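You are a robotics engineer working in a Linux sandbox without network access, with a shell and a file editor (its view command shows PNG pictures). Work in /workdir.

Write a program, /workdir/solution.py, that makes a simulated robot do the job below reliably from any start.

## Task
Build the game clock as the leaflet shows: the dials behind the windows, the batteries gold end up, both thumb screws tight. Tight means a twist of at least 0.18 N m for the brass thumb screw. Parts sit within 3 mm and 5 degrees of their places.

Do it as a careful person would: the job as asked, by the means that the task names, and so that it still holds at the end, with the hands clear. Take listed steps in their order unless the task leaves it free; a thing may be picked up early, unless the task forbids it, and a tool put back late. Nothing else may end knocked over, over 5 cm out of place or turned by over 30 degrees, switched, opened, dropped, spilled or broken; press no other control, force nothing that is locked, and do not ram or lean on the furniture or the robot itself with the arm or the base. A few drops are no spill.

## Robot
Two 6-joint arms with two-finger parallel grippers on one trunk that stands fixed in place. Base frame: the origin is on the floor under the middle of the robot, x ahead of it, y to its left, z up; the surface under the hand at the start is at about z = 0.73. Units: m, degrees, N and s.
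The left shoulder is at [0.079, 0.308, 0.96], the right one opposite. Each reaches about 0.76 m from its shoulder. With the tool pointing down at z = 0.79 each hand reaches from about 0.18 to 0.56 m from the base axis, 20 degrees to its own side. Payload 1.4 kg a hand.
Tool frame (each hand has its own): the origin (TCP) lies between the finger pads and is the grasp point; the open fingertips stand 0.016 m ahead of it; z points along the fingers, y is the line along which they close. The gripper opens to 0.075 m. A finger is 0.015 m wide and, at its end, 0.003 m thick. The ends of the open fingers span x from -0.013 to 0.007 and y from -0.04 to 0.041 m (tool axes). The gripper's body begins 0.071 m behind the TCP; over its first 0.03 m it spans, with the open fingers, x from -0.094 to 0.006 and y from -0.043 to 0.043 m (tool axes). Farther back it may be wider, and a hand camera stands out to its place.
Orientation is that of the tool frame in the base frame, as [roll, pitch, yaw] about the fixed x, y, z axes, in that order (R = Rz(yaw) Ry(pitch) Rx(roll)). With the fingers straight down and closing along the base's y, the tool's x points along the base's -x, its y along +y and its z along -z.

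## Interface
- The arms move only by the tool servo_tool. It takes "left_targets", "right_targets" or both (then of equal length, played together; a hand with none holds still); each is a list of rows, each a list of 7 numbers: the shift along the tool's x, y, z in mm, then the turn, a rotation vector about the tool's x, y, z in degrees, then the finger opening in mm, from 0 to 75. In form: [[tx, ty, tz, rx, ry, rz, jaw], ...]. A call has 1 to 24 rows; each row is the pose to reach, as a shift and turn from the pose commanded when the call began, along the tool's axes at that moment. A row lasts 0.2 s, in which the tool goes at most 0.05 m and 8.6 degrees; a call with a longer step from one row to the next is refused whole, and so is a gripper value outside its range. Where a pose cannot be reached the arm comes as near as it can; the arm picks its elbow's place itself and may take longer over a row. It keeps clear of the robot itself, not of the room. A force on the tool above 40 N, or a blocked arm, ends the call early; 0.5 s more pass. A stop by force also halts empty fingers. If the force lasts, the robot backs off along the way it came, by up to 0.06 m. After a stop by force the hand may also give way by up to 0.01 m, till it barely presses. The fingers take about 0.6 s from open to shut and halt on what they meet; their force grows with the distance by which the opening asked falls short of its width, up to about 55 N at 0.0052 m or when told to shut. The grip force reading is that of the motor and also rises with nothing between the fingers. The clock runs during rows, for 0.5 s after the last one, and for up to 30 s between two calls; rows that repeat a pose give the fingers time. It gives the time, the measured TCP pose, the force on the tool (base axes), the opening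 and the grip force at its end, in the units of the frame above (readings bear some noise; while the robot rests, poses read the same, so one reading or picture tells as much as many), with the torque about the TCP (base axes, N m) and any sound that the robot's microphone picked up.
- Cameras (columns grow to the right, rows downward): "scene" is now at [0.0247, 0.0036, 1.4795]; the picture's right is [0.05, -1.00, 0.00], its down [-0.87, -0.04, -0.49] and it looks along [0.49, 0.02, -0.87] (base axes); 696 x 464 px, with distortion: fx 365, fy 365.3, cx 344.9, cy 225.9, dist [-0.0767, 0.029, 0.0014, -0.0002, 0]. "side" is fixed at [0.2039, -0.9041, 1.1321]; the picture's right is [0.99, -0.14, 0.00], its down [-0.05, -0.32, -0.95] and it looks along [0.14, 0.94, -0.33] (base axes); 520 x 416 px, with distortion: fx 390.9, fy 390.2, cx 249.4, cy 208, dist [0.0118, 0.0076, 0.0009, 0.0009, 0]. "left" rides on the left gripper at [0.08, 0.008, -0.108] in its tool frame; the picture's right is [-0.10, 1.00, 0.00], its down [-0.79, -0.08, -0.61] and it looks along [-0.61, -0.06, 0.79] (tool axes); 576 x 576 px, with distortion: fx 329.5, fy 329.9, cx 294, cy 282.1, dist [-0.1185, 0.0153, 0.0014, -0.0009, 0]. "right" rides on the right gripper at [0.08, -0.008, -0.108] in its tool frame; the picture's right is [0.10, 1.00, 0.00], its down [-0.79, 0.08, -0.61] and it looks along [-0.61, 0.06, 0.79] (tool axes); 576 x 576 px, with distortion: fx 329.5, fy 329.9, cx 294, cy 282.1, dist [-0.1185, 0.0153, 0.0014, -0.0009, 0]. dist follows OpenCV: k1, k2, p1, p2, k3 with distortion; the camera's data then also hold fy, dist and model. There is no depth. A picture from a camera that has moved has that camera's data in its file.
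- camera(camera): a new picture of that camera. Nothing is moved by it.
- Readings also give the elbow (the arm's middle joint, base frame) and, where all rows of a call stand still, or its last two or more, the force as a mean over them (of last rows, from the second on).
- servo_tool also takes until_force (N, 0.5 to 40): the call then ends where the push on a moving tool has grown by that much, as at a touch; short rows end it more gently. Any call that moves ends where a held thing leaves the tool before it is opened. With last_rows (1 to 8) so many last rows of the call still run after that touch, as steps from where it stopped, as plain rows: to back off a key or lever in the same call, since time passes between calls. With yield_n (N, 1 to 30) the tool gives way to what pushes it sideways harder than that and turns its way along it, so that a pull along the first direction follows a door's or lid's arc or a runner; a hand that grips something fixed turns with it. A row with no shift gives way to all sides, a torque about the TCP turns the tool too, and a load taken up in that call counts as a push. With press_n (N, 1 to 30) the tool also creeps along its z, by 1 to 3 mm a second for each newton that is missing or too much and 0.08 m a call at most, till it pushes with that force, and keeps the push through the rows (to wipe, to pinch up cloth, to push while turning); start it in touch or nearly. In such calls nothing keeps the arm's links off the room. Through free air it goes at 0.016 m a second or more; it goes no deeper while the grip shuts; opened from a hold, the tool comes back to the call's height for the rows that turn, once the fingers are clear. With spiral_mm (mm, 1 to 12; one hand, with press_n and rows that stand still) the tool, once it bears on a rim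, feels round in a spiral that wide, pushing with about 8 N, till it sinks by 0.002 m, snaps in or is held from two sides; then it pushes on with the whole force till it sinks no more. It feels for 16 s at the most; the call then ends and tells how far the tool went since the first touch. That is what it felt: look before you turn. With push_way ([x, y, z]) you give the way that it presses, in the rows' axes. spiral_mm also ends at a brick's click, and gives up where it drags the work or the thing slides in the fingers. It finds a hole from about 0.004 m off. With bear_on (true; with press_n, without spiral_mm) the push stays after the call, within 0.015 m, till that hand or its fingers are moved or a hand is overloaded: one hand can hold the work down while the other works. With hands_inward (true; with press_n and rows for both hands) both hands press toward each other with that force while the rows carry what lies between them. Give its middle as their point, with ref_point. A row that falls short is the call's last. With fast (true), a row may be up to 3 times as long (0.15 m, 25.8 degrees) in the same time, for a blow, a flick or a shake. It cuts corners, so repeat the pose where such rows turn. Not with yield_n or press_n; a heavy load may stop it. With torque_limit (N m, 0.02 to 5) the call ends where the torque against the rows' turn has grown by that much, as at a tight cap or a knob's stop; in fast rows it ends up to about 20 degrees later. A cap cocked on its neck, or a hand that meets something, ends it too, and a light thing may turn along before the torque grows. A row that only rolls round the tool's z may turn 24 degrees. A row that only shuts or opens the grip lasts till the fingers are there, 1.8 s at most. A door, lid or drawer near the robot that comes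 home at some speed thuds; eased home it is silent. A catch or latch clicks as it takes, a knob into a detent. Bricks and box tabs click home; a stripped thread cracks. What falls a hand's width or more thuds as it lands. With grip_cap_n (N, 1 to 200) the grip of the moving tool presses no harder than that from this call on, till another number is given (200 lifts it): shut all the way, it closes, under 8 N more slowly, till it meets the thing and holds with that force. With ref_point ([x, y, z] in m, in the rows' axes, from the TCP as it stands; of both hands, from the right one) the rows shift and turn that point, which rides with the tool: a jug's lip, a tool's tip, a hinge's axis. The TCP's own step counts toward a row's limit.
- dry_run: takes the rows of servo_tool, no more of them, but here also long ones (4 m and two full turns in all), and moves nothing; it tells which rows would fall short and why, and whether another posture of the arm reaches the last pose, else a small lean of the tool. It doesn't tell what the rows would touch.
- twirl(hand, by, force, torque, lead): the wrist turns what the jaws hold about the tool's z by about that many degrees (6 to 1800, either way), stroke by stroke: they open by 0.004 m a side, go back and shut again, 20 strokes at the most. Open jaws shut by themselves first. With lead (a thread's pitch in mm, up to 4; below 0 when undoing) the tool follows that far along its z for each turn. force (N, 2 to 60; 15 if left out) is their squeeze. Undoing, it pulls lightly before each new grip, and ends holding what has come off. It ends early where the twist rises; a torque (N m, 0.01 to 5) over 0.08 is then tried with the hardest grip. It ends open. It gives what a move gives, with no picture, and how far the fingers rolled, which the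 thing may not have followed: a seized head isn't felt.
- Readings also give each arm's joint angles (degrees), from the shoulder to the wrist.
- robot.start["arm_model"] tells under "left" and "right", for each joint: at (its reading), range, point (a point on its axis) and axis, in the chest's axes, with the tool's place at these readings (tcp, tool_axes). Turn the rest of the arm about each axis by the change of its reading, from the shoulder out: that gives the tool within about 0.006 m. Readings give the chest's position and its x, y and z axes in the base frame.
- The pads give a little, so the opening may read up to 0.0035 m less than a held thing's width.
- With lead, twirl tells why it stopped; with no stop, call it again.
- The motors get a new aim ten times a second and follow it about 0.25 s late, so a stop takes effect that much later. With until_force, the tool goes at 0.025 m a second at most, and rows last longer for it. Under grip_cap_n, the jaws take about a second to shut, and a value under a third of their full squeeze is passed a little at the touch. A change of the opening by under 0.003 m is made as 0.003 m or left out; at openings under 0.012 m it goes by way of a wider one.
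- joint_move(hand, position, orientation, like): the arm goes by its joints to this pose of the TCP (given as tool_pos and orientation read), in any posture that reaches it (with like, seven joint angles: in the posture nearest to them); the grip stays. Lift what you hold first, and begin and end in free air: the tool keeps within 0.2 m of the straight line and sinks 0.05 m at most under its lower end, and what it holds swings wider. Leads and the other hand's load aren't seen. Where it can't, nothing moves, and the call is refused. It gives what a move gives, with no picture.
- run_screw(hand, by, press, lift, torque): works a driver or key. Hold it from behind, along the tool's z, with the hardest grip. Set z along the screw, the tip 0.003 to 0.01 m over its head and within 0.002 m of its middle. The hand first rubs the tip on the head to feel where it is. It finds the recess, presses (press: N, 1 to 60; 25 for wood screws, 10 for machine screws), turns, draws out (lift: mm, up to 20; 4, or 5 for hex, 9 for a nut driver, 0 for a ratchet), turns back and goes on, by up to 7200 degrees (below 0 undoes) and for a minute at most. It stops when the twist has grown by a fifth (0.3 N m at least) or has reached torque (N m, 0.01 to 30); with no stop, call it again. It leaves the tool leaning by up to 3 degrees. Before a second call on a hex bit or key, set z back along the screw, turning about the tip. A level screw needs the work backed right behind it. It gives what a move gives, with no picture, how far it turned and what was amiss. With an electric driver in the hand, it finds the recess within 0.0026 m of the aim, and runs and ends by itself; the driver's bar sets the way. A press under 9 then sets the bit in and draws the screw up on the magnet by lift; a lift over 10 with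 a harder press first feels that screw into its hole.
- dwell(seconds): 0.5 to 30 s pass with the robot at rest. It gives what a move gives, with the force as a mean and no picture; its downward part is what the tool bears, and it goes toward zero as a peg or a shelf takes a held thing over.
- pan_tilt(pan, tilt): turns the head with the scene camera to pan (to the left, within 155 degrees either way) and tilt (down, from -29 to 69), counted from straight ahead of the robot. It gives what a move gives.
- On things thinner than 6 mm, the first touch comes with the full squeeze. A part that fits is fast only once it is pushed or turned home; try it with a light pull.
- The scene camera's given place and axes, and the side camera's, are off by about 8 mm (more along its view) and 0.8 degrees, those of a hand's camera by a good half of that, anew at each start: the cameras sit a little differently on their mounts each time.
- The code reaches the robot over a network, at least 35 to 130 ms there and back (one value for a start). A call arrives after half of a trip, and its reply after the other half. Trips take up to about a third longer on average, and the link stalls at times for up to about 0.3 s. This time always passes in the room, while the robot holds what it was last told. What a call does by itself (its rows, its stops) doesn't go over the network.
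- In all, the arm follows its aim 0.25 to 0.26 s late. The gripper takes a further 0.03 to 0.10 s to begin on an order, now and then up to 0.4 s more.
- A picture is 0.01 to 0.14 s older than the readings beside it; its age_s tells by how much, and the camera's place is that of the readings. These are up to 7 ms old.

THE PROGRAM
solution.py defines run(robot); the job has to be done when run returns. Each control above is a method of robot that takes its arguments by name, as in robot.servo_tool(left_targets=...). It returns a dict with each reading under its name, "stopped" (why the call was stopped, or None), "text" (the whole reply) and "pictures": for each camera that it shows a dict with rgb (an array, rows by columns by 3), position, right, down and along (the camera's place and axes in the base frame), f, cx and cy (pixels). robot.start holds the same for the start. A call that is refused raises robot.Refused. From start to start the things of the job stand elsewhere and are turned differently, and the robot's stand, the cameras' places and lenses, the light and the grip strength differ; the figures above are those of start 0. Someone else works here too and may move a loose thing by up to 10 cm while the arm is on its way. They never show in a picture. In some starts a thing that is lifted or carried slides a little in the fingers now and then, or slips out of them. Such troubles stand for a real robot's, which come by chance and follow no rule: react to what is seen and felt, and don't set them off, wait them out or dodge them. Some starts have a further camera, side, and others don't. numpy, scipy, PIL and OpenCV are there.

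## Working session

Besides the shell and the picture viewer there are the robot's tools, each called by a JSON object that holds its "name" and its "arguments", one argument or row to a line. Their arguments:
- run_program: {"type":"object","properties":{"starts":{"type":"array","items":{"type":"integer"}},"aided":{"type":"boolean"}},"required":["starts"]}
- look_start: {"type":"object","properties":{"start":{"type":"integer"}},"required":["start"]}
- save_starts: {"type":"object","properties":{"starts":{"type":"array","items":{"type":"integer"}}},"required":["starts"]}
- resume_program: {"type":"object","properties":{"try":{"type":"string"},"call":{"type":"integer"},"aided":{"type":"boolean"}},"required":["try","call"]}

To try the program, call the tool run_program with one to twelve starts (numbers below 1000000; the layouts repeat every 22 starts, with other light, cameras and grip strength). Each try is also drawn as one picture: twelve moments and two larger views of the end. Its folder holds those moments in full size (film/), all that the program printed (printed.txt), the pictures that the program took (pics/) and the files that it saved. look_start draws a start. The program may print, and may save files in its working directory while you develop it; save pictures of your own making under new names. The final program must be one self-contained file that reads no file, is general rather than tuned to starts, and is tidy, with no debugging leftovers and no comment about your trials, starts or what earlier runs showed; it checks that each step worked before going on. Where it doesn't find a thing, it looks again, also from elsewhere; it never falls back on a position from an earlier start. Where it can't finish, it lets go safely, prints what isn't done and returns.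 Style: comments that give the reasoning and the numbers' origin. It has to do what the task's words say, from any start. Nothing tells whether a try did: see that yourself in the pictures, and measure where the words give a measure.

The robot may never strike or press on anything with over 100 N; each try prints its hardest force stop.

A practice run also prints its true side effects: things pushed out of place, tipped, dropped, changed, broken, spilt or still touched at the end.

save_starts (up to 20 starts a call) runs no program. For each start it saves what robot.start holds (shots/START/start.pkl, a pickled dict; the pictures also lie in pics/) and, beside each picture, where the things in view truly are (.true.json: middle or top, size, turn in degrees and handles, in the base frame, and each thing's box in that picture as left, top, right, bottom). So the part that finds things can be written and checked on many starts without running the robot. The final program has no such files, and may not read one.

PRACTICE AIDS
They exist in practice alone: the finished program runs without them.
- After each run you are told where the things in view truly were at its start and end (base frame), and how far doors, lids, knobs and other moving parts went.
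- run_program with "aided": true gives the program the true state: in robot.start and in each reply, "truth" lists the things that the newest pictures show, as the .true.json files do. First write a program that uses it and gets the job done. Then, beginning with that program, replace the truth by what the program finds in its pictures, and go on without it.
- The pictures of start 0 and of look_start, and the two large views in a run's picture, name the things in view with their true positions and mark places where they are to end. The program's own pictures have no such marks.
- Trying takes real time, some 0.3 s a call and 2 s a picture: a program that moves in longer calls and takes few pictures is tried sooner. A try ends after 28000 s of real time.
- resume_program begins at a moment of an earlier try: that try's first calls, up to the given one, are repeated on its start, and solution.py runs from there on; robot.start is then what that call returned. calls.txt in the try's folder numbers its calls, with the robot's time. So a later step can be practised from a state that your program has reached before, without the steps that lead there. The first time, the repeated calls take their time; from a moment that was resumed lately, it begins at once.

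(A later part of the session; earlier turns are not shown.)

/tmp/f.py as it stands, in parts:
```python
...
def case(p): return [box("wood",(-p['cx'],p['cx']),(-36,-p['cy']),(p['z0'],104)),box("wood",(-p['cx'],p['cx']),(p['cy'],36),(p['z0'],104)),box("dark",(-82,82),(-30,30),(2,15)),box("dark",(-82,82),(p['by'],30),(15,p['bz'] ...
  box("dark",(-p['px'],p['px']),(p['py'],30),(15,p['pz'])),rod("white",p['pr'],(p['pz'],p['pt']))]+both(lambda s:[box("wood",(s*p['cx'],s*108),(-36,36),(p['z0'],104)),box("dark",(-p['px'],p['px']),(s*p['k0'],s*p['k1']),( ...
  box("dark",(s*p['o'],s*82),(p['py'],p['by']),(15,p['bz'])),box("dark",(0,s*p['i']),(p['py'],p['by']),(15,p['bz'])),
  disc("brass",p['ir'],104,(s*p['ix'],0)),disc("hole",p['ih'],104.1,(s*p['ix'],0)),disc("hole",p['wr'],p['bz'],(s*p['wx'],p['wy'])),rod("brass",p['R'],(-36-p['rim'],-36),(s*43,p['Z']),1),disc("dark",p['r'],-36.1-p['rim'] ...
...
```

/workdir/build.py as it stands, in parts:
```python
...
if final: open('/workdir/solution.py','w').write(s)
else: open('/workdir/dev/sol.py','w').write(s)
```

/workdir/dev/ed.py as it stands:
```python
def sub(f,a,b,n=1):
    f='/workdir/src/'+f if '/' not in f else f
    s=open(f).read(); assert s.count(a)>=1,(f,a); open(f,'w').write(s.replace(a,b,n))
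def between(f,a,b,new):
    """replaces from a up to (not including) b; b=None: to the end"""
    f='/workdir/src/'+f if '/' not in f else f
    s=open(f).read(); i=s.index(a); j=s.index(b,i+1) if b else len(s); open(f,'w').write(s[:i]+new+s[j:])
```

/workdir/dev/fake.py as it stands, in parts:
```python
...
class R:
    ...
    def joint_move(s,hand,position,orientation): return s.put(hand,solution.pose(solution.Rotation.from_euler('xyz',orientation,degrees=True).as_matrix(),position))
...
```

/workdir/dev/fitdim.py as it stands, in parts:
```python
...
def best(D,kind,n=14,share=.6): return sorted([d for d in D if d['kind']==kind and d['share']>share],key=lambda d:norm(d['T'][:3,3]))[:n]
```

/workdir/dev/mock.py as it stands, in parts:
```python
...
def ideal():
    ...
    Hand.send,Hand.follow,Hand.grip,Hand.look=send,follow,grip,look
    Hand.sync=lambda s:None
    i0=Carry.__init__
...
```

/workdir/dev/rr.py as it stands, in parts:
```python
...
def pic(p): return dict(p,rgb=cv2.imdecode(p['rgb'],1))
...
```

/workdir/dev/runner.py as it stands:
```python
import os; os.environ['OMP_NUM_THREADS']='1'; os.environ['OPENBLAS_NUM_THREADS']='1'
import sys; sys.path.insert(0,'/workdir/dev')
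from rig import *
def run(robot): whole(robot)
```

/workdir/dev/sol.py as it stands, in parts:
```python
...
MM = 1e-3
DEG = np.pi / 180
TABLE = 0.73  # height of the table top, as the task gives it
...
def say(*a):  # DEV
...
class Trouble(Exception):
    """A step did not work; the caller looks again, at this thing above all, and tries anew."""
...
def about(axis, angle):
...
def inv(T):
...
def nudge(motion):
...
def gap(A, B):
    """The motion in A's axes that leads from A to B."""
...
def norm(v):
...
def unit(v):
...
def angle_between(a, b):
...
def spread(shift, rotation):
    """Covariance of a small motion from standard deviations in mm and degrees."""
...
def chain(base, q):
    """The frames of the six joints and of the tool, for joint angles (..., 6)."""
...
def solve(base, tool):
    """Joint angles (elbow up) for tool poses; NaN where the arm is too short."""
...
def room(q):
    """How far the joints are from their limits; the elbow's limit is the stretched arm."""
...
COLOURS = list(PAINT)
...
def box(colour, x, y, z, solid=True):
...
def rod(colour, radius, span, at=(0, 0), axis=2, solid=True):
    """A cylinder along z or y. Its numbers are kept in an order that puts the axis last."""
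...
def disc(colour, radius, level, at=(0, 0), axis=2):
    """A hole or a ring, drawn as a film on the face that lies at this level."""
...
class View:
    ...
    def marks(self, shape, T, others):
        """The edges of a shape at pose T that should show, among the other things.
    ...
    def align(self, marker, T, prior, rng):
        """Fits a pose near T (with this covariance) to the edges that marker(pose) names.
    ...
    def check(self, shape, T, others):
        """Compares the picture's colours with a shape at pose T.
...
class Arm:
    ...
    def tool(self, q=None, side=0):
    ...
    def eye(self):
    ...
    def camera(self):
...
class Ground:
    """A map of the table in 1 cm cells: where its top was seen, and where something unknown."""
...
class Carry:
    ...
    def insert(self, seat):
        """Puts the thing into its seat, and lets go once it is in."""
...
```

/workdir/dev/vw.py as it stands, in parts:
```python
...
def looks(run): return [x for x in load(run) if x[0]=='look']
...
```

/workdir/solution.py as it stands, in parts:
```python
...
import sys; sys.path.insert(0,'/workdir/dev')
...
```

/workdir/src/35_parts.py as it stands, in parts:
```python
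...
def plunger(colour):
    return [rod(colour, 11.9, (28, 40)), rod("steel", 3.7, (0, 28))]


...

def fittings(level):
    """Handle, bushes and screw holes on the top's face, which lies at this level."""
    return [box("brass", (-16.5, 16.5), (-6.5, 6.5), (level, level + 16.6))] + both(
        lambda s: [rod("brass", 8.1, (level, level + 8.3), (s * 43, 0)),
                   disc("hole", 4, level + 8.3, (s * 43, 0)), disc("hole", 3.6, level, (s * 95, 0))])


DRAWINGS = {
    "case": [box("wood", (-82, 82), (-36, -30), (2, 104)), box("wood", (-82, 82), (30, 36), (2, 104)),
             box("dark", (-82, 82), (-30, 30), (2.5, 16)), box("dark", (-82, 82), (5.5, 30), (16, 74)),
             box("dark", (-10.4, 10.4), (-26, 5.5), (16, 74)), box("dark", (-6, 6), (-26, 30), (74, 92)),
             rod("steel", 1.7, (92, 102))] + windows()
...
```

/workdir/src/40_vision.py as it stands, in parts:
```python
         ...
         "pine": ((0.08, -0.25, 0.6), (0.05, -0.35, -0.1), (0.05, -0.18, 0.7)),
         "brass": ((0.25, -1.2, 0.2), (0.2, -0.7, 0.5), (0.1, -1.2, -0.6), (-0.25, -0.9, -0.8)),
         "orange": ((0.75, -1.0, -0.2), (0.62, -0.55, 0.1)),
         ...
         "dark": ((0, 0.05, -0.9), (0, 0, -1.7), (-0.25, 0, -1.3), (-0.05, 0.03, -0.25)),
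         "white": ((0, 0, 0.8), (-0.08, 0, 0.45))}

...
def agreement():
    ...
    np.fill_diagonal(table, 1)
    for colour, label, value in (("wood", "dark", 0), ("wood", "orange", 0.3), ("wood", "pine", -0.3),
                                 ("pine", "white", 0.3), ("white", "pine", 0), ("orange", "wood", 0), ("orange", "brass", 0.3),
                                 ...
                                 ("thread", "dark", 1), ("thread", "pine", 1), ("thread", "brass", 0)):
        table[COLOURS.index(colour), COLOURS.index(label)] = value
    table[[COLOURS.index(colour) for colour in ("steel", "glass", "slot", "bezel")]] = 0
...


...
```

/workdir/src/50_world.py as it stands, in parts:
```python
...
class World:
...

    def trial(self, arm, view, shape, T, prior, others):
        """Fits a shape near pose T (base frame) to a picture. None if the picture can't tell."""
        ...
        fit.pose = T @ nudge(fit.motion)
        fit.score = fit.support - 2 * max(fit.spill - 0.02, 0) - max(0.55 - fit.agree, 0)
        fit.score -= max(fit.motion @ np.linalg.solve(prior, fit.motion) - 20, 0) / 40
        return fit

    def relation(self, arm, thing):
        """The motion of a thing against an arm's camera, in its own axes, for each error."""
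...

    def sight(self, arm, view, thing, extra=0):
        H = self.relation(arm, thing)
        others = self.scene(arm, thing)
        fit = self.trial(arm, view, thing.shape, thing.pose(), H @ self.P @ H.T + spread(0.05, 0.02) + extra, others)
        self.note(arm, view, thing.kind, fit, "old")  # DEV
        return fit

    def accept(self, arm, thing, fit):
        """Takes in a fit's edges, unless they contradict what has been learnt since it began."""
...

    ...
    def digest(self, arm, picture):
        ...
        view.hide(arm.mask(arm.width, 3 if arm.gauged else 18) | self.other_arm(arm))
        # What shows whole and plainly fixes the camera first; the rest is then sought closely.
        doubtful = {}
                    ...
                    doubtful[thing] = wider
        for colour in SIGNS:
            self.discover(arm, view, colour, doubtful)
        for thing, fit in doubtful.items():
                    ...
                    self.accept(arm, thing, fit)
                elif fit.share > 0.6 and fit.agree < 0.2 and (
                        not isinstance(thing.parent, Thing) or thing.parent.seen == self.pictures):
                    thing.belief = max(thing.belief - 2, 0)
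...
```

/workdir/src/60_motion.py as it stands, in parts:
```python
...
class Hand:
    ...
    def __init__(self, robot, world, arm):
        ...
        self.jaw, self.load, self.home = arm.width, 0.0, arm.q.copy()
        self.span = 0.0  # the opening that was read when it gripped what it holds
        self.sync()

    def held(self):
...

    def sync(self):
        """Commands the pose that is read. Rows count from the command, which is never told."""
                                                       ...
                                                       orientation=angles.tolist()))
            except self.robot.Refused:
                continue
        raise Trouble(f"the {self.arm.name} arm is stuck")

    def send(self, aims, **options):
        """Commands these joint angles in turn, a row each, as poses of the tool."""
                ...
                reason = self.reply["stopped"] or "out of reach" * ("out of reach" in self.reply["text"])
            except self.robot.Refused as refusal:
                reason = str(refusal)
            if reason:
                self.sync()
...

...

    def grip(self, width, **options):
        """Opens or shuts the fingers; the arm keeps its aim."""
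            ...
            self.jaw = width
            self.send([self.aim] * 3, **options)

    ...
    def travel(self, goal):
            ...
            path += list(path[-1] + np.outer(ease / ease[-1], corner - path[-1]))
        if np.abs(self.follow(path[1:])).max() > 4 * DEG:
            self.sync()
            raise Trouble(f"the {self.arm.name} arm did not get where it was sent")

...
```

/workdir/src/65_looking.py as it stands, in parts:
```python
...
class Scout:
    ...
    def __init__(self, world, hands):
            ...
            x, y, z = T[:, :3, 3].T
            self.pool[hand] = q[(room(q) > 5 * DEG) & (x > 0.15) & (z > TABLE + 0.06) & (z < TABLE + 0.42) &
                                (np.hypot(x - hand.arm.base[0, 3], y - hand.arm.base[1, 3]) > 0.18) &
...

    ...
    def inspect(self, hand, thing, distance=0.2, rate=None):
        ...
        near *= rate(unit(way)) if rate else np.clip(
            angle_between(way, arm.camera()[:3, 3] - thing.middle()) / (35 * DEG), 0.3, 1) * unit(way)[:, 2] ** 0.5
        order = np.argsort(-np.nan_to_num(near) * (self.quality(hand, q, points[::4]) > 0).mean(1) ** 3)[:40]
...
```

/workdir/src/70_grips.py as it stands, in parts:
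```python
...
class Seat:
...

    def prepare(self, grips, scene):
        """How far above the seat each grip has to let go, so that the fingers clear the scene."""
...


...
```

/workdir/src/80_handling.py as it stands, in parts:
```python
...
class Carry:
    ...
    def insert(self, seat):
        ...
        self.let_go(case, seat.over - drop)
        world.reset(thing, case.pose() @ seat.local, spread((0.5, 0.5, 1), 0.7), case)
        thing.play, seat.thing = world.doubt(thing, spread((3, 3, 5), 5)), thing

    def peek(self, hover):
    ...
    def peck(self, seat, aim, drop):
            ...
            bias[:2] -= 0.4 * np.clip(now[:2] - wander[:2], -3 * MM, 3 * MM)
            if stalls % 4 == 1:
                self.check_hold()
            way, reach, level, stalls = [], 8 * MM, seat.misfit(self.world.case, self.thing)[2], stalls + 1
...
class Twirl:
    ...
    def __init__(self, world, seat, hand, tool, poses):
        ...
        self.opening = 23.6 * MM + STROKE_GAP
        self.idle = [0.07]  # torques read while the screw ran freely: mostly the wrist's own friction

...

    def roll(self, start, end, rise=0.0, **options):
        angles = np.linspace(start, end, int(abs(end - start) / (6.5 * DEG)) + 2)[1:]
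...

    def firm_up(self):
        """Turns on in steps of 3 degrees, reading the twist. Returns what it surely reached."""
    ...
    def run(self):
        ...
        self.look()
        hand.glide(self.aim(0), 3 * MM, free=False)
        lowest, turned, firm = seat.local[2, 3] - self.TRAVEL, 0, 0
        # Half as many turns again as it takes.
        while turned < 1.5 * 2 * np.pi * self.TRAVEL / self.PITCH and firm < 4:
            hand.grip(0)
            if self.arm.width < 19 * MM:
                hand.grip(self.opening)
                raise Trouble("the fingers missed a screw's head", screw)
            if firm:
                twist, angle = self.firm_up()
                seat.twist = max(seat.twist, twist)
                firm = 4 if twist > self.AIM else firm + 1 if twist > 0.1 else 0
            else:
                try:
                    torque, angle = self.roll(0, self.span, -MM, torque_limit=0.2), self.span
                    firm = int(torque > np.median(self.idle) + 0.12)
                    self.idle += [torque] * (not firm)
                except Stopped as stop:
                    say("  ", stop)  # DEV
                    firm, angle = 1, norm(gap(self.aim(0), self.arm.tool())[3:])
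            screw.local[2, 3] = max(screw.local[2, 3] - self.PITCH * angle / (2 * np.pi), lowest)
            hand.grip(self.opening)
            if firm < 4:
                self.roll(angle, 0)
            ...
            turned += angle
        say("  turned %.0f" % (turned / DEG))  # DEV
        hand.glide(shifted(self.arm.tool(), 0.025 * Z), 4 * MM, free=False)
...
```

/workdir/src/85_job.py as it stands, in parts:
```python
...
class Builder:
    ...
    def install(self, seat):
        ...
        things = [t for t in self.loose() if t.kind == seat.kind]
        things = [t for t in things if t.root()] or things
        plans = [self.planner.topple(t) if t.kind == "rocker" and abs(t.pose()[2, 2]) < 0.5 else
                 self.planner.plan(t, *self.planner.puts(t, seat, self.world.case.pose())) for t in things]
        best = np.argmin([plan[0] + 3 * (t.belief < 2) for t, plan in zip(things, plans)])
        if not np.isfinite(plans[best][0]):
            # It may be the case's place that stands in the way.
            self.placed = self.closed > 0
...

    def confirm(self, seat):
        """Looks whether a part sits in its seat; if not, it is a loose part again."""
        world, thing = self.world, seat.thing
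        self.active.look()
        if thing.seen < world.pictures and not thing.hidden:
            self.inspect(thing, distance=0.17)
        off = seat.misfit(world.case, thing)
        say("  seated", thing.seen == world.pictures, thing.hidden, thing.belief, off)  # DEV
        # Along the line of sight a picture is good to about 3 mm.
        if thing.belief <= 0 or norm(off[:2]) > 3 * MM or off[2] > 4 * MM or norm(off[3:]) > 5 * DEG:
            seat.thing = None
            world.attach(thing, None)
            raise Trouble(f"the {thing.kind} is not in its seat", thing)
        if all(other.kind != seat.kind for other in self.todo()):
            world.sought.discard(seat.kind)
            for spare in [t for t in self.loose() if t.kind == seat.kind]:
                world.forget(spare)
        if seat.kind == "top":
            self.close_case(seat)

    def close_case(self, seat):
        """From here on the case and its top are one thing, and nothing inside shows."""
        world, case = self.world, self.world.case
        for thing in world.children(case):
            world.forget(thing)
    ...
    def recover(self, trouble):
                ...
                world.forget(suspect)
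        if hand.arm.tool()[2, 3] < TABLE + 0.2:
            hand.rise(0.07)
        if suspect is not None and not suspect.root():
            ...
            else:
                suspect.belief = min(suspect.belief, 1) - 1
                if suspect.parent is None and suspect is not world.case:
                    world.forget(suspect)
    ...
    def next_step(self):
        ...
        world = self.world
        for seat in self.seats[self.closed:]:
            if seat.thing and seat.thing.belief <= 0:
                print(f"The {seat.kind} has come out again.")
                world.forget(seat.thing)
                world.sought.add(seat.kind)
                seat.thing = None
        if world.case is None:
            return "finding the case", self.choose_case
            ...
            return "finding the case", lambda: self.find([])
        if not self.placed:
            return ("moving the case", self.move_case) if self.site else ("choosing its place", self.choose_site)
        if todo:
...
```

```bash
cd /workdir/dev; cat > /tmp/e1.py <<'EOF'
import sys; sys.path.insert(0,'/workdir/dev')
from ed import *
# parts
sub('35_parts.py','''    return [rod(colour, 11.9, (28, 40)), rod("steel", 3.7, (0, 28))]''',
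'''    """The head's rims are rounded, so its outline shows a little smaller than it is."""
    return [rod(colour, 11.8, (27, 38.5)), rod("steel", 3.6, (0, 27))]''')
between('35_parts.py','def fittings(level):','DRAWINGS =','''def fittings(level):
    """Handle, bushes and screw holes on the top's face, which lies at this level. The brass
    shows its colour only from above; its sides mirror the wood."""
    return [box("steel", (-16.5, 16.5), (-6.5, 6.5), (level, level + 16.4)),
            box("brass", (-16.5, 16.5), (-6.5, 6.5), (level + 16.4, level + 16.6))] + both(
        lambda s: [rod("steel", 8.1, (level, level + 8.1), (s * 43, 0)),
                   rod("brass", 8.1, (level + 8.1, level + 8.3), (s * 43, 0)),
                   disc("hole", 4, level + 8.3, (s * 43, 0)), disc("hole", 3.6, level, (s * 95, 0))])


''')
# colours
sub('40_vision.py','''"brass": ((0.25, -1.2, 0.2), (0.2, -0.7, 0.5), (0.1, -1.2, -0.6), (-0.25, -0.9, -0.8)),''',
'''"brass": ((0.25, -1.2, 0.2), (0.2, -0.7, 0.5), (0.1, -1.2, -0.6), (-0.25, -0.9, -0.8),
                   (0.45, -0.95, -1.15)),''')
sub('40_vision.py','''"white": ((0, 0, 0.8), (-0.08, 0, 0.45))}''','''"white": ((0, 0, 0.8), (-0.08, 0, 0.45), (0, 0.02, 0.25))}''')
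between('40_vision.py','    for colour, label, value in (("wood", "dark", 0)','        table[COLOURS.index(colour), COLOURS.index(label)] = value','''    mistakes = {"wood": dict(dark=0, orange=0.3, pine=-0.3), "pine": dict(white=0.3),
                "white": dict(pine=0, dark=-0.3), "orange": dict(wood=0, brass=0.3),
                "brass": dict(wood=0, pine=0, dark=0, orange=0.25), "blue": dict(dark=0),
                "dark": dict(wood=-0.3, table=-0.5), "hole": dict(dark=1, wood=0),
                "thread": dict(white=2, dark=1, pine=1, brass=0)}
    for colour, labels in mistakes.items():
''')
sub('40_vision.py','        table[COLOURS.index(colour), COLOURS.index(label)] = value','        table[COLOURS.index(colour), [COLOURS.index(label) for label in labels]] = list(labels.values())')
# world
sub('50_world.py','''        fit.score = fit.support - 2 * max(fit.spill - 0.02, 0) - max(0.55 - fit.agree, 0)
''','''        fit.score = fit.support - 2 * max(fit.spill - 0.02, 0) - max(0.55 - fit.agree, 0)
''')
between('50_world.py','        # What shows whole and plainly fixes','        for colour in SIGNS:\n            self.discover','''        if self.case and not self.case.root():
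            # The work on the case pushes it about.
            self.case.play = self.doubt(self.case, spread((6, 6, 0), (0, 0, 3)))
        # What shows whole and plainly fixes the camera first; the rest is then sought closely.
        doubtful = {}
        for first in (True, False):
            for thing in sorted(self.things, key=lambda t: (t.kind == "pane", -t.shape.radius)):
                if thing.seen < self.pictures and (first or thing in doubtful):
                    fit = self.sight(arm, view, thing) if first else self.second_sight(arm, view, thing)
                    thing.hidden = fit is None or fit.share < 0.5
                    if fit:
                        # The case is not left in doubt, as the parts in it are sought from it.
                        plain = fit.share > (0.75 if first else 0.15) and fit.score > SURE
                        plain |= not first and thing is self.case and fit.share > 0.4 and fit.score > GOOD
                        if not (plain and self.accept(arm, thing, fit)):
                            doubtful[thing] = fit
''')
sub('50_world.py','''    def accept(self, arm, thing, fit):''','''    def second_sight(self, arm, view, thing):
        """Seeks a thing that fits badly farther off, as far as its play goes."""
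        fit = self.sight(arm, view, thing)
        if fit and fit.score <= SURE and thing.play is not None:
            wider = self.sight(arm, view, thing, thing.play)
            if wider and wider.share > 0.3 and wider.score > max(fit.score + 0.1, GOOD):
                self.P[thing.slots, thing.slots] += thing.play
                return wider
        return fit

    def accept(self, arm, thing, fit):''')
sub('65_looking.py','''angle_between(way, arm.camera()[:3, 3] - thing.middle()) / (35 * DEG), 0.3, 1) * unit(way)[:, 2] ** 0.5''',
'''angle_between(way, arm.camera()[:3, 3] - thing.middle()) / (35 * DEG), 0.3, 1) * unit(way)[:, 2].clip(0) ** 0.5''')
sub('65_looking.py','room(q) > 5 * DEG','room(q) > 10 * DEG')
EOF
cat > sc.py <<'EOF'
"""sc.py kind run lo hi step: best score of a kind in re-digested looks"""
from vw import *
def scores(run,kinds,rng):
    L=looks(run);out=[]
    for i in rng:
        if i>=len(L): break
        rec=[]
        x=L[i]
        w=World.__new__(World);w.arms,w.things,P,w.pictures,w.case,w.sought=pickle.loads(x[4])
        for t in w.things: t.shape=SHAPES[t.kind]
        w.P=np.zeros((72+240,)*2);w.P[:len(P),:len(P)]=P;w.ground=Ground(w.arms);w.rng=np.random.default_rng(0)
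        w.note=lambda arm,view,k,f,tag:f and k in kinds and f.share>.4 and rec.append((k,f.score,f.support,f.agree,f.spill,f.share))
        w.digest(w.arms[x[1]=='right'],pic(x[2]))
        for k in kinds:
            r=[a[1:] for a in rec if a[0]==k]
            if r: out.append((k,i,*max(r)))
    return out
if __name__=='__main__':
    kinds=sys.argv[1].split(',');lo,hi,st=map(int,sys.argv[3:6])
    for run in sys.argv[2].split(','):
        o=scores(run,kinds,range(lo,hi,st))
        for k in kinds:
            a=np.array([x[1:] for x in o if x[0]==k])
            if len(a): print(run,k,len(a),'score p10/50',np.percentile(a[:,1],[10,50]).round(2),'mean sup/ag/sp',a[:,2:5].mean(0).round(2),'low',a[a[:,1]<.62,0].astype(int).tolist())
EOF
python sc.py "closed case,top,screw,white plunger,black plunger" 031_start0,031_start10,031_start1 60 135 2; python /tmp/e1.py; cd ..; python build.py; cd dev; echo; python sc.py "closed case,top,screw,white plunger,black plunger" 031_start0,031_start10,031_start1 60 135 2
```

```text
031_start0 closed case 17 score p10/50 [0.66 0.82] mean sup/ag/sp [0.77 0.88 0.  ] low [134]
031_start0 top 9 score p10/50 [0.79 0.89] mean sup/ag/sp [0.86 0.9  0.  ] low []
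031_start0 screw 24 score p10/50 [0.49 0.82] mean sup/ag/sp [0.82 0.62 0.  ] low [126, 130, 132, 134]
031_start0 white plunger 18 score p10/50 [0.25 0.89] mean sup/ag/sp [0.87 0.78 0.05] low [70, 94, 116, 118, 120, 124]
031_start0 black plunger 18 score p10/50 [0.68 0.85] mean sup/ag/sp [0.83 0.85 0.01] low [70]
031_start10 closed case 14 score p10/50 [0.69 0.84] mean sup/ag/sp [0.83 0.9  0.  ] low []
031_start10 top 6 score p10/50 [0.71 0.88] mean sup/ag/sp [0.83 0.89 0.  ] low []
031_start10 screw 29 score p10/50 [0.11 0.83] mean sup/ag/sp [0.82 0.56 0.  ] low [80, 114, 116, 118, 120, 122, 124, 126, 128, 130]
031_start10 white plunger 26 score p10/50 [0.83 0.97] mean sup/ag/sp [0.96 0.77 0.02] low [78]
031_start10 black plunger 19 score p10/50 [0.1 0.7] mean sup/ag/sp [0.67 0.83 0.03] low [64, 68, 72, 74, 78, 102, 120]
031_start1 closed case 9 score p10/50 [0.68 0.78] mean sup/ag/sp [0.77 0.91 0.  ] low []
031_start1 top 10 score p10/50 [0.46 0.82] mean sup/ag/sp [0.74 0.88 0.01] low [88, 90, 94]
031_start1 screw 17 score p10/50 [0.56 0.91] mean sup/ag/sp [0.83 0.84 0.01] low [72, 112, 118]
031_start1 white plunger 22 score p10/50 [-0.06  1.  ] mean sup/ag/sp [0.9  0.84 0.04] low [92, 94, 126]
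031_start1 black plunger 14 score p10/50 [-0.   0.8] mean sup/ag/sp [0.76 0.82 0.06] low [70, 84, 86, 120]

031_start0 closed case 17 score p10/50 [0.71 0.85] mean sup/ag/sp [0.86 0.88 0.  ] low [134]
031_start0 top 9 score p10/50 [0.87 0.95] mean sup/ag/sp [0.94 0.92 0.  ] low []
031_start0 screw 24 score p10/50 [0.69 0.86] mean sup/ag/sp [0.82 0.82 0.  ] low [132, 134]
031_start0 white plunger 18 score p10/50 [0.26 0.97] mean sup/ag/sp [0.85 0.92 0.06] low [70, 116, 118, 120]
031_start0 black plunger 17 score p10/50 [0.84 0.91] mean sup/ag/sp [0.92 0.85 0.  ] low []
031_start10 closed case 14 score p10/50 [0.8  0.87] mean sup/ag/sp [0.87 0.92 0.  ] low []
031_start10 top 6 score p10/50 [0.87 0.91] mean sup/ag/sp [0.92 0.93 0.  ] low []
031_start10 screw 29 score p10/50 [0.43 0.83] mean sup/ag/sp [0.82 0.76 0.  ] low [80, 124, 126, 128, 130]
031_start10 white plunger 26 score p10/50 [0.83 0.98] mean sup/ag/sp [0.94 0.91 0.02] low [78]
031_start10 black plunger 18 score p10/50 [0.27 0.88] mean sup/ag/sp [0.78 0.87 0.03] low [68, 72, 102, 120]
031_start1 closed case 9 score p10/50 [0.74 0.8 ] mean sup/ag/sp [0.81 0.91 0.  ] low []
031_start1 top 10 score p10/50 [0.65 0.87] mean sup/ag/sp [0.84 0.94 0.01] low []
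031_start1 screw 16 score p10/50 [0.64 0.92] mean sup/ag/sp [0.88 0.85 0.02] low [72, 112]
031_start1 white plunger 22 score p10/50 [0.24 0.98] mean sup/ag/sp [0.86 0.91 0.04] low [106, 108, 126]
031_start1 black plunger 13 score p10/50 [0.24 0.95] mean sup/ag/sp [0.83 0.86 0.03] low [70, 86]
```

```bash
cd /workdir/dev; python vw.py 031_start0 118 | grep -E "plunger|look" | cut -c1-150; cp ../v/a.png ../v/b.png;  python vw.py 031_start10 126 | grep -E "screw|look"| cut -c1-150; cp ../v/a.png ../v/c.png; python vw.py 031_start1 106 | grep -E "white|look"| cut -c1-150; python -c "
import cv2,numpy as np
cv2.imwrite('/workdir/v/a.png',np.hstack([cv2.imread('/workdir/v/%s.png'%k) for k in 'bca']))"
```

```text
317 looks
look 118
     white plunger old sc 0.21 sup 0.64 ag 1.00 sp 0.24 sh 0.79 [ 0.28  0.24  1.9   0.32 -0.2   0.03]
     white plunger old sc 0.21 sup 0.65 ag 0.99 sp 0.24 sh 0.80 [-0.12  0.13  2.67  0.47  0.05 -0.16]
     white plunger old sc 0.24 sup 0.67 ag 0.99 sp 0.23 sh 0.81 [ 0.63  1.16  2.77  2.04 -1.1  -0.22]
331 looks
look 126
     screw old sc 0.32 sup 0.73 ag 0.14 sp 0.00 sh 0.99 [ 0.13 -0.02 -1.09  0.33 -0.37 -0.15]
     screw old sc 0.34 sup 0.75 ag 0.14 sp 0.00 sh 0.98 [ 0.15  0.04 -0.23  0.3  -0.37 -0.02]
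     screw old sc 0.36 sup 0.77 ag 0.14 sp 0.00 sh 0.99 [ 0.49  0.42 -0.01  1.33 -1.49 -0.31]
166 looks
look 106
     white plunger new0 0 sc -0.74 sup 0.02 ag 0.94 sp 0.40 sh 1.00 [ 0.13  0.64  0.   -0.01  0.   -0.  ]
```

View /workdir/v/a.png

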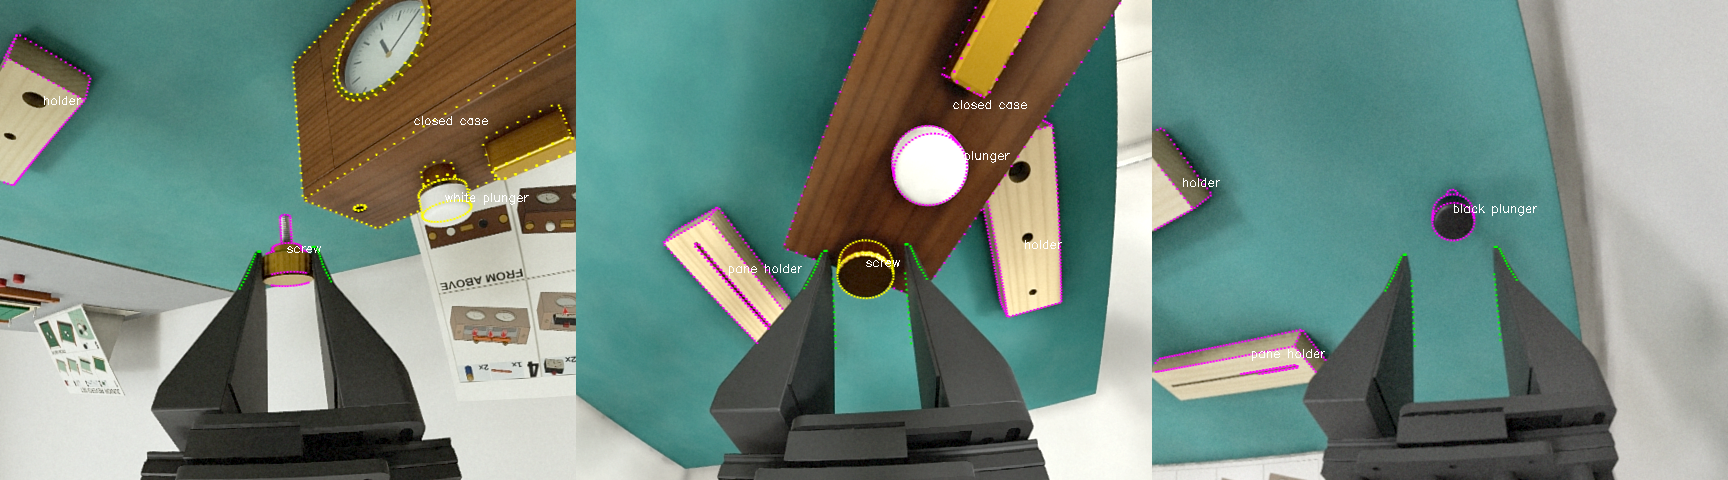

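```bash
cd /workdir/dev; cat > /tmp/e2.py <<'EOF'
import sys; sys.path.insert(0,'/workdir/dev')
from ed import *
# world
between('50_world.py','    def trial(self, arm, view','    def relation(','''    def trial(self, arm, view, shape, T, prior, others, certain=False):
        """Fits a shape near pose T (base frame) to a picture. None if the picture can't tell.

        Unless it is certain what the thing is, more of its colour beside it speaks against it.
        """
        T = inv(arm.camera()) @ T
        found = view.align(lambda at: view.marks(shape, at, others), T, prior, self.rng)
        if found is None:
            return None
        fit = Fit(*found, *view.check(shape, T @ nudge(found[0]), others))
        fit.pose = T @ nudge(fit.motion)
        fit.score = fit.support - 2 * max(fit.spill - 0.02, 0) * (not certain) - max(0.55 - fit.agree, 0)
        fit.score -= max(fit.motion @ np.linalg.solve(prior, fit.motion) - 20, 0) / 40
        return fit

''')
sub('50_world.py','''        others = self.scene(arm, thing)
        fit = self.trial(arm, view, thing.shape, thing.pose(), H @ self.P @ H.T + spread(0.05, 0.02) + extra, others)
''','''        fit = self.trial(arm, view, thing.shape, thing.pose(), H @ self.P @ H.T + spread(0.05, 0.02) + extra,
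                         self.scene(arm, thing), thing.parent is not None or thing is self.case)
''')
sub('50_world.py','''                elif fit.share > 0.6 and fit.agree < 0.2 and (
                        not isinstance(thing.parent, Thing) or thing.parent.seen == self.pictures):''',
'''                elif fit.share > 0.6 and fit.agree < 0.2 and (not isinstance(thing.parent, Thing) or (
                        thing.parent.seen == self.pictures and fit.support < 0.6)):''')
# motion
sub('60_motion.py','''        self.span = 0.0  # the opening that was read when it gripped what it holds
''','''        self.span = 0.0  # the opening that was read when it gripped what it holds
        self.reply = robot.start
''')
between('60_motion.py','    def sync(self):','    def send(','''    def command(self, q):
        """Commands a posture near by outright. Tells whether the robot took that.

        Rows count from the last command, which is never told; and the robot cuts a command
        short without a word where the arm is nearly stretched.
        """
        name, T = self.arm.name, chain(self.arm.base, q)[-1]
        angles = Rotation.from_matrix(T[:3, :3]).as_euler("xyz", degrees=True)
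        try:
            self.take(self.robot.joint_move(hand=name, position=T[:3, 3].tolist(), orientation=angles.tolist(),
                                            like=list(self.reply[name + "_joint angles"])))
        except self.robot.Refused as refusal:
            say("  refused", refusal)  # DEV
            return False
        self.aim = q
        return True

    def sync(self):
        """Commands the posture that is read or, close to the robot's body, one nearer to home."""
        self.push = np.zeros(6)
        if not any(self.command(self.arm.q + share * (self.home - self.arm.q)) for share in (0, 0.05, 0.15, 0.4)):
            raise Trouble(f"the {self.arm.name} arm is stuck")

''')
sub('60_motion.py','''        except self.robot.Refused as refusal:
            say("  refused", refusal)  # DEV
''','''        except self.robot.Refused:
            say("  refused", __import__("sys").exc_info()[1])  # DEV
''')
sub('60_motion.py','self.send([self.aim] * 3, **options)','self.send([self.aim] * 2)')
sub('60_motion.py','def grip(self, width, **options):','def grip(self, width):')
sub('60_motion.py','''        if np.abs(self.follow(path[1:])).max() > 4 * DEG:
            self.sync()
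''','''        self.follow(path[1:], free=False)
        before = self.arm.tool()  # DEV
        if not self.command(self.aim):
            self.sync()
        if norm(gap(before, self.arm.tool())[:3]) > 2 * MM: say("  anchor", gap(before, self.arm.tool()))  # DEV
        if np.abs(goal - self.arm.q).max() > 4 * DEG:
            self.sync()
''')
# seats
sub('70_grips.py','''    def prepare(self, grips, scene):''','''    def holds(self, case, thing):
        """Whether a thing is seen to sit here. Pictures are good to about 3 mm, and a thing that
        is held up stands too high or leans."""
        off = self.misfit(case, thing)
        return thing.belief > 0 and norm(off[:2]) < 5 * MM and off[2] < 4 * MM and norm(off[3:]) < 5 * DEG

    def fill(self, world, thing):
        """Takes a thing as sitting here, until a picture shows it otherwise."""
        world.reset(thing, world.case.pose() @ self.local, spread((0.5, 0.5, 1), 0.7), world.case)
        thing.play, thing.belief, self.thing = world.doubt(thing, spread((3, 3, 5), 5)), 2, thing

    def prepare(self, grips, scene):''')
sub('80_handling.py','''        world.reset(thing, case.pose() @ seat.local, spread((0.5, 0.5, 1), 0.7), case)
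        thing.play, seat.thing = world.doubt(thing, spread((3, 3, 5), 5)), thing
''','''        seat.fill(world, thing)
''')
sub('80_handling.py','''            if stalls % 4 == 1:
''','''            self.world.unsettle(self.world.case, spread((0.3, 0.3, 0), (0, 0, 0.15)))
            if stalls % 4 == 1:
''')
between('80_handling.py','    def roll(self, start','    def firm_up(','''    def roll(self, start, end, **options):
        """Rolls about the screw: shut, as the fingers took hold, and 1 mm down; open, as is best."""
        angles = np.linspace(start, end, int(abs(end - start) / (7.2 * DEG)) + 2)[1:]
        tools = self.aim(angles) if self.hand.jaw else self.aim(angles, -MM) @ self.hold
        self.hand.follow(self.arm.angles(tools), free=len(angles) > 3, **options)
        return self.hand.reply[self.arm.name + "_ft_torque"][2]

    def look(self):
        """The wrist has to circle the screw, which may drag the case along by some millimetres."""
        world, case = self.world, self.world.case
        before, belief = case.pose(), case.belief
        world.unsettle(case, spread((1.5, 1.5, 0), (0, 0, 0.8)))
        world.unsettle(self.screw, spread((0, 0, 0.3), 0))
        self.hand.look()
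        say("  screw", self.screw.seen == world.pictures, case.seen == world.pictures, self.seat.misfit(case, self.screw), gap(before, case.pose())[[0, 1, 5]].round(4) * 1000, gap(self.aim(0), self.arm.tool()))  # DEV
        if case.belief < belief or norm(gap(before, case.pose())[:3]) > 0.015:
            raise Trouble("the case is not where it was", case)

    def take_hold(self):
        if norm(gap(self.aim(0), self.arm.tool())[:3]) > 3 * MM:
            self.hand.glide(self.aim(0), 3 * MM, free=False)
        self.hand.grip(0)
        if self.arm.width < 19 * MM:
            raise Trouble("the fingers missed a screw's head", self.screw)
        self.hold, self.screw.belief = inv(self.aim(0)) @ self.arm.tool(), 4

''')
between('80_handling.py','''        hand.glide(self.aim(0), 3 * MM, free=False)
        lowest''','        say("  turned','''        lowest, turned, firm = seat.local[2, 3] - self.TRAVEL, 0, 0
        # Half as many turns again as it takes.
        while turned < 1.5 * 2 * np.pi * self.TRAVEL / self.PITCH and firm < 4:
            self.take_hold()
            if firm:
                twist, angle = self.firm_up()
                seat.twist = max(seat.twist, twist)
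                firm = 4 if twist > self.AIM else firm + 1 if twist > 0.1 else 0
            else:
                try:
                    torque, angle = self.roll(0, self.span, torque_limit=0.2), self.span
                    firm = int(torque > np.median(self.idle) + 0.12)
                    self.idle += [torque] * (not firm)
                except Stopped:
                    firm, angle = 1, norm(gap(self.aim(0), self.arm.tool())[3:])
            screw.local[2, 3] = max(screw.local[2, 3] - self.PITCH * angle / (2 * np.pi), lowest)
            hand.grip(self.opening)
            turned += angle
            if firm < 4:
                self.roll(angle, 0)
                self.look()
''')
sub('80_handling.py','''        self.idle = [0.07]''','''        self.hold = np.eye(4)  # where the fingers took hold, against where they should have
        self.idle = [0.07]''')
# job
between('85_job.py','    def confirm(self, seat):','        if all(other.kind != seat.kind','''    def confirm(self, seat):
        """Looks whether a part sits in its seat; if not, it is a loose part again.

        The hand felt it go in, so it takes pictures from two sides to say otherwise.
        """
        world, thing, against = self.world, seat.thing, 0
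        for n in range(4):
            seat.fill(world, thing)
            if n:
                self.inspect(thing, distance=0.17)
            else:
                self.active.look()
            say("  seated", thing.seen == world.pictures, thing.hidden, thing.belief, seat.misfit(world.case, thing))  # DEV
            if not seat.holds(world.case, thing):
                against += 1
            elif thing.seen == world.pictures or not against and (n or thing.hidden):
                break
            if against == 2:
                seat.thing = None
                world.attach(thing, None)
                world.sought.add(seat.kind)
                raise Trouble(f"the {thing.kind} is not in its seat", thing)
        thing.play, thing.belief = None, 4
''')
sub('85_job.py','''        things = [t for t in things if t.root()] or things
''','''        things = [t for t in things if t.root()] or things
        for thing in things:
            if not thing.root() and norm(seat.misfit(self.world.case, thing)[:3]) < 4 * MM:
                seat.thing = thing
                return self.confirm(seat)
''')
between('85_job.py','''        for seat in self.seats[self.closed:]:
            if seat.thing and seat.thing.belief <= 0:''','        if world.case is None:','')
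sub('85_job.py','''        if not self.placed:
            return ("moving''','''        for seat in self.seats[self.closed:]:
            if seat.thing and seat.thing.belief <= 0 and not held and seat.twist < Twirl.NEEDED:
                return f"checking the {seat.kind}", lambda: self.confirm(seat)
        if not self.placed:
            return ("moving''')
sub('85_job.py','''        if hand.arm.tool()[2, 3] < TABLE + 0.2:
''','''        if not hand.held() and hand.arm.width > hand.jaw + 2 * MM:
            hand.grip(hand.arm.width + NARROW)
        if hand.arm.tool()[2, 3] < TABLE + 0.2:
''')
sub('85_job.py','''                suspect.belief = min(suspect.belief, 1) - 1
''','''                suspect.belief = min(suspect.belief, 1) - 1
''')
EOF
python /tmp/e2.py; cd ..; python build.py; cd dev; sed -i 's/    Hand.sync=lambda s:None/    Hand.sync=lambda s:None;Hand.command=lambda s,q:True/' mock.py; time python mock.py 031_start1 031_start4 | cut -c1-120 | tail -42
```

```text
##### 031_start1 []
screw right cost 4.5 None tilt 6/6 skew 0 t 129.3
case right cost 4.9 None tilt 50/50 skew 0 t 160.10000000000002
case right cost 0.0 0 tilt 10/10 skew 0 t 189.90000000000006
pane left cost 0.9 0 tilt 0/0 skew 0 t 110.2
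movement left cost 0.0 0 tilt 0/0 skew 0 t 145.00000000000003
movement right cost 0.4 0 tilt 10/10 skew 0 t 223.50000000000009
rocker right cost 0.6 0 tilt 0/0 skew 0 t 258.5000000000001
battery left cost 0.5 6 tilt 0/0 skew 0 t 180.60000000000002
battery right cost 0.5 6 tilt 0/0 skew 0 t 287.3000000000002
top right cost 4.8 None tilt 40/40 skew 0 t 310.1000000000002
top right cost 0.0 0 tilt 0/0 skew 0 t 333.10000000000025
black plunger left cost 0.2 9 tilt 10/10 skew 0 t 208.60000000000002
white plunger right cost 0.0 3 tilt 0/0 skew 0 t 364.5000000000003
screw right cost 0.5 17 tilt 36/30 skew 0 t 387.7000000000003
screw right cost 1.3 9 tilt 18/50 skew 0 t 412.9000000000003
twirl left tilt 0 stroke 150 t 236.40000000000006
twirl right tilt 0 stroke 150 t 443.50000000000045
The clock is built; its screws took 0.43 and 0.43 N m.
cpu 13
##### 031_start4 []
case left cost 0.0 0 tilt 20/20 skew 0 t 99.6
pane left cost 0.8 0 tilt 10/10 skew 0 t 123.99999999999997
movement left cost 0.6 0 tilt 10/10 skew 0 t 156.59999999999997
movement left cost 1.3 0 tilt 40/40 skew 0 t 192.39999999999995
rocker right cost 0.6 0 tilt 0/0 skew 0 t 121.60000000000001
battery left cost 0.5 6 tilt 20/20 skew 0 t 231.19999999999996
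battery left cost 0.6 6 tilt 30/30 skew 0 t 256.99999999999994
top right cost 0.0 0 tilt 0/0 skew 0 t 150.40000000000003
black plunger left cost 0.2 15 tilt 20/20 skew 0 t 287.8
white plunger right cost 0.0 7 tilt 0/0 skew 0 t 176.40000000000003
screw right cost 0.3 6 tilt 44/20 skew 0 t 200.4000000000001
screw right cost 0.3 7 tilt 45/20 skew 0 t 223.80000000000013
twirl right tilt 10 stroke 150 t 249.40000000000012
twirl right tilt 0 stroke 150 t 272.60000000000014
The clock is built; its screws took 0.43 and 0.43 N m.
cpu 9
real	0m39.117s
user	0m38.100s
sys	0m0.750s
```

```bash
cd /workdir; cp dev/runner.py solution.py; free -m; df -h /workdir | tail -1; du -sh runs
```

```text
               total        used        free      shared  buff/cache   available
Mem:            3984         352        3266          13         599        3632
Swap:              0           0           0
/dev/vda        252G  7.0G   75G   9% /
4.9G	runs
```

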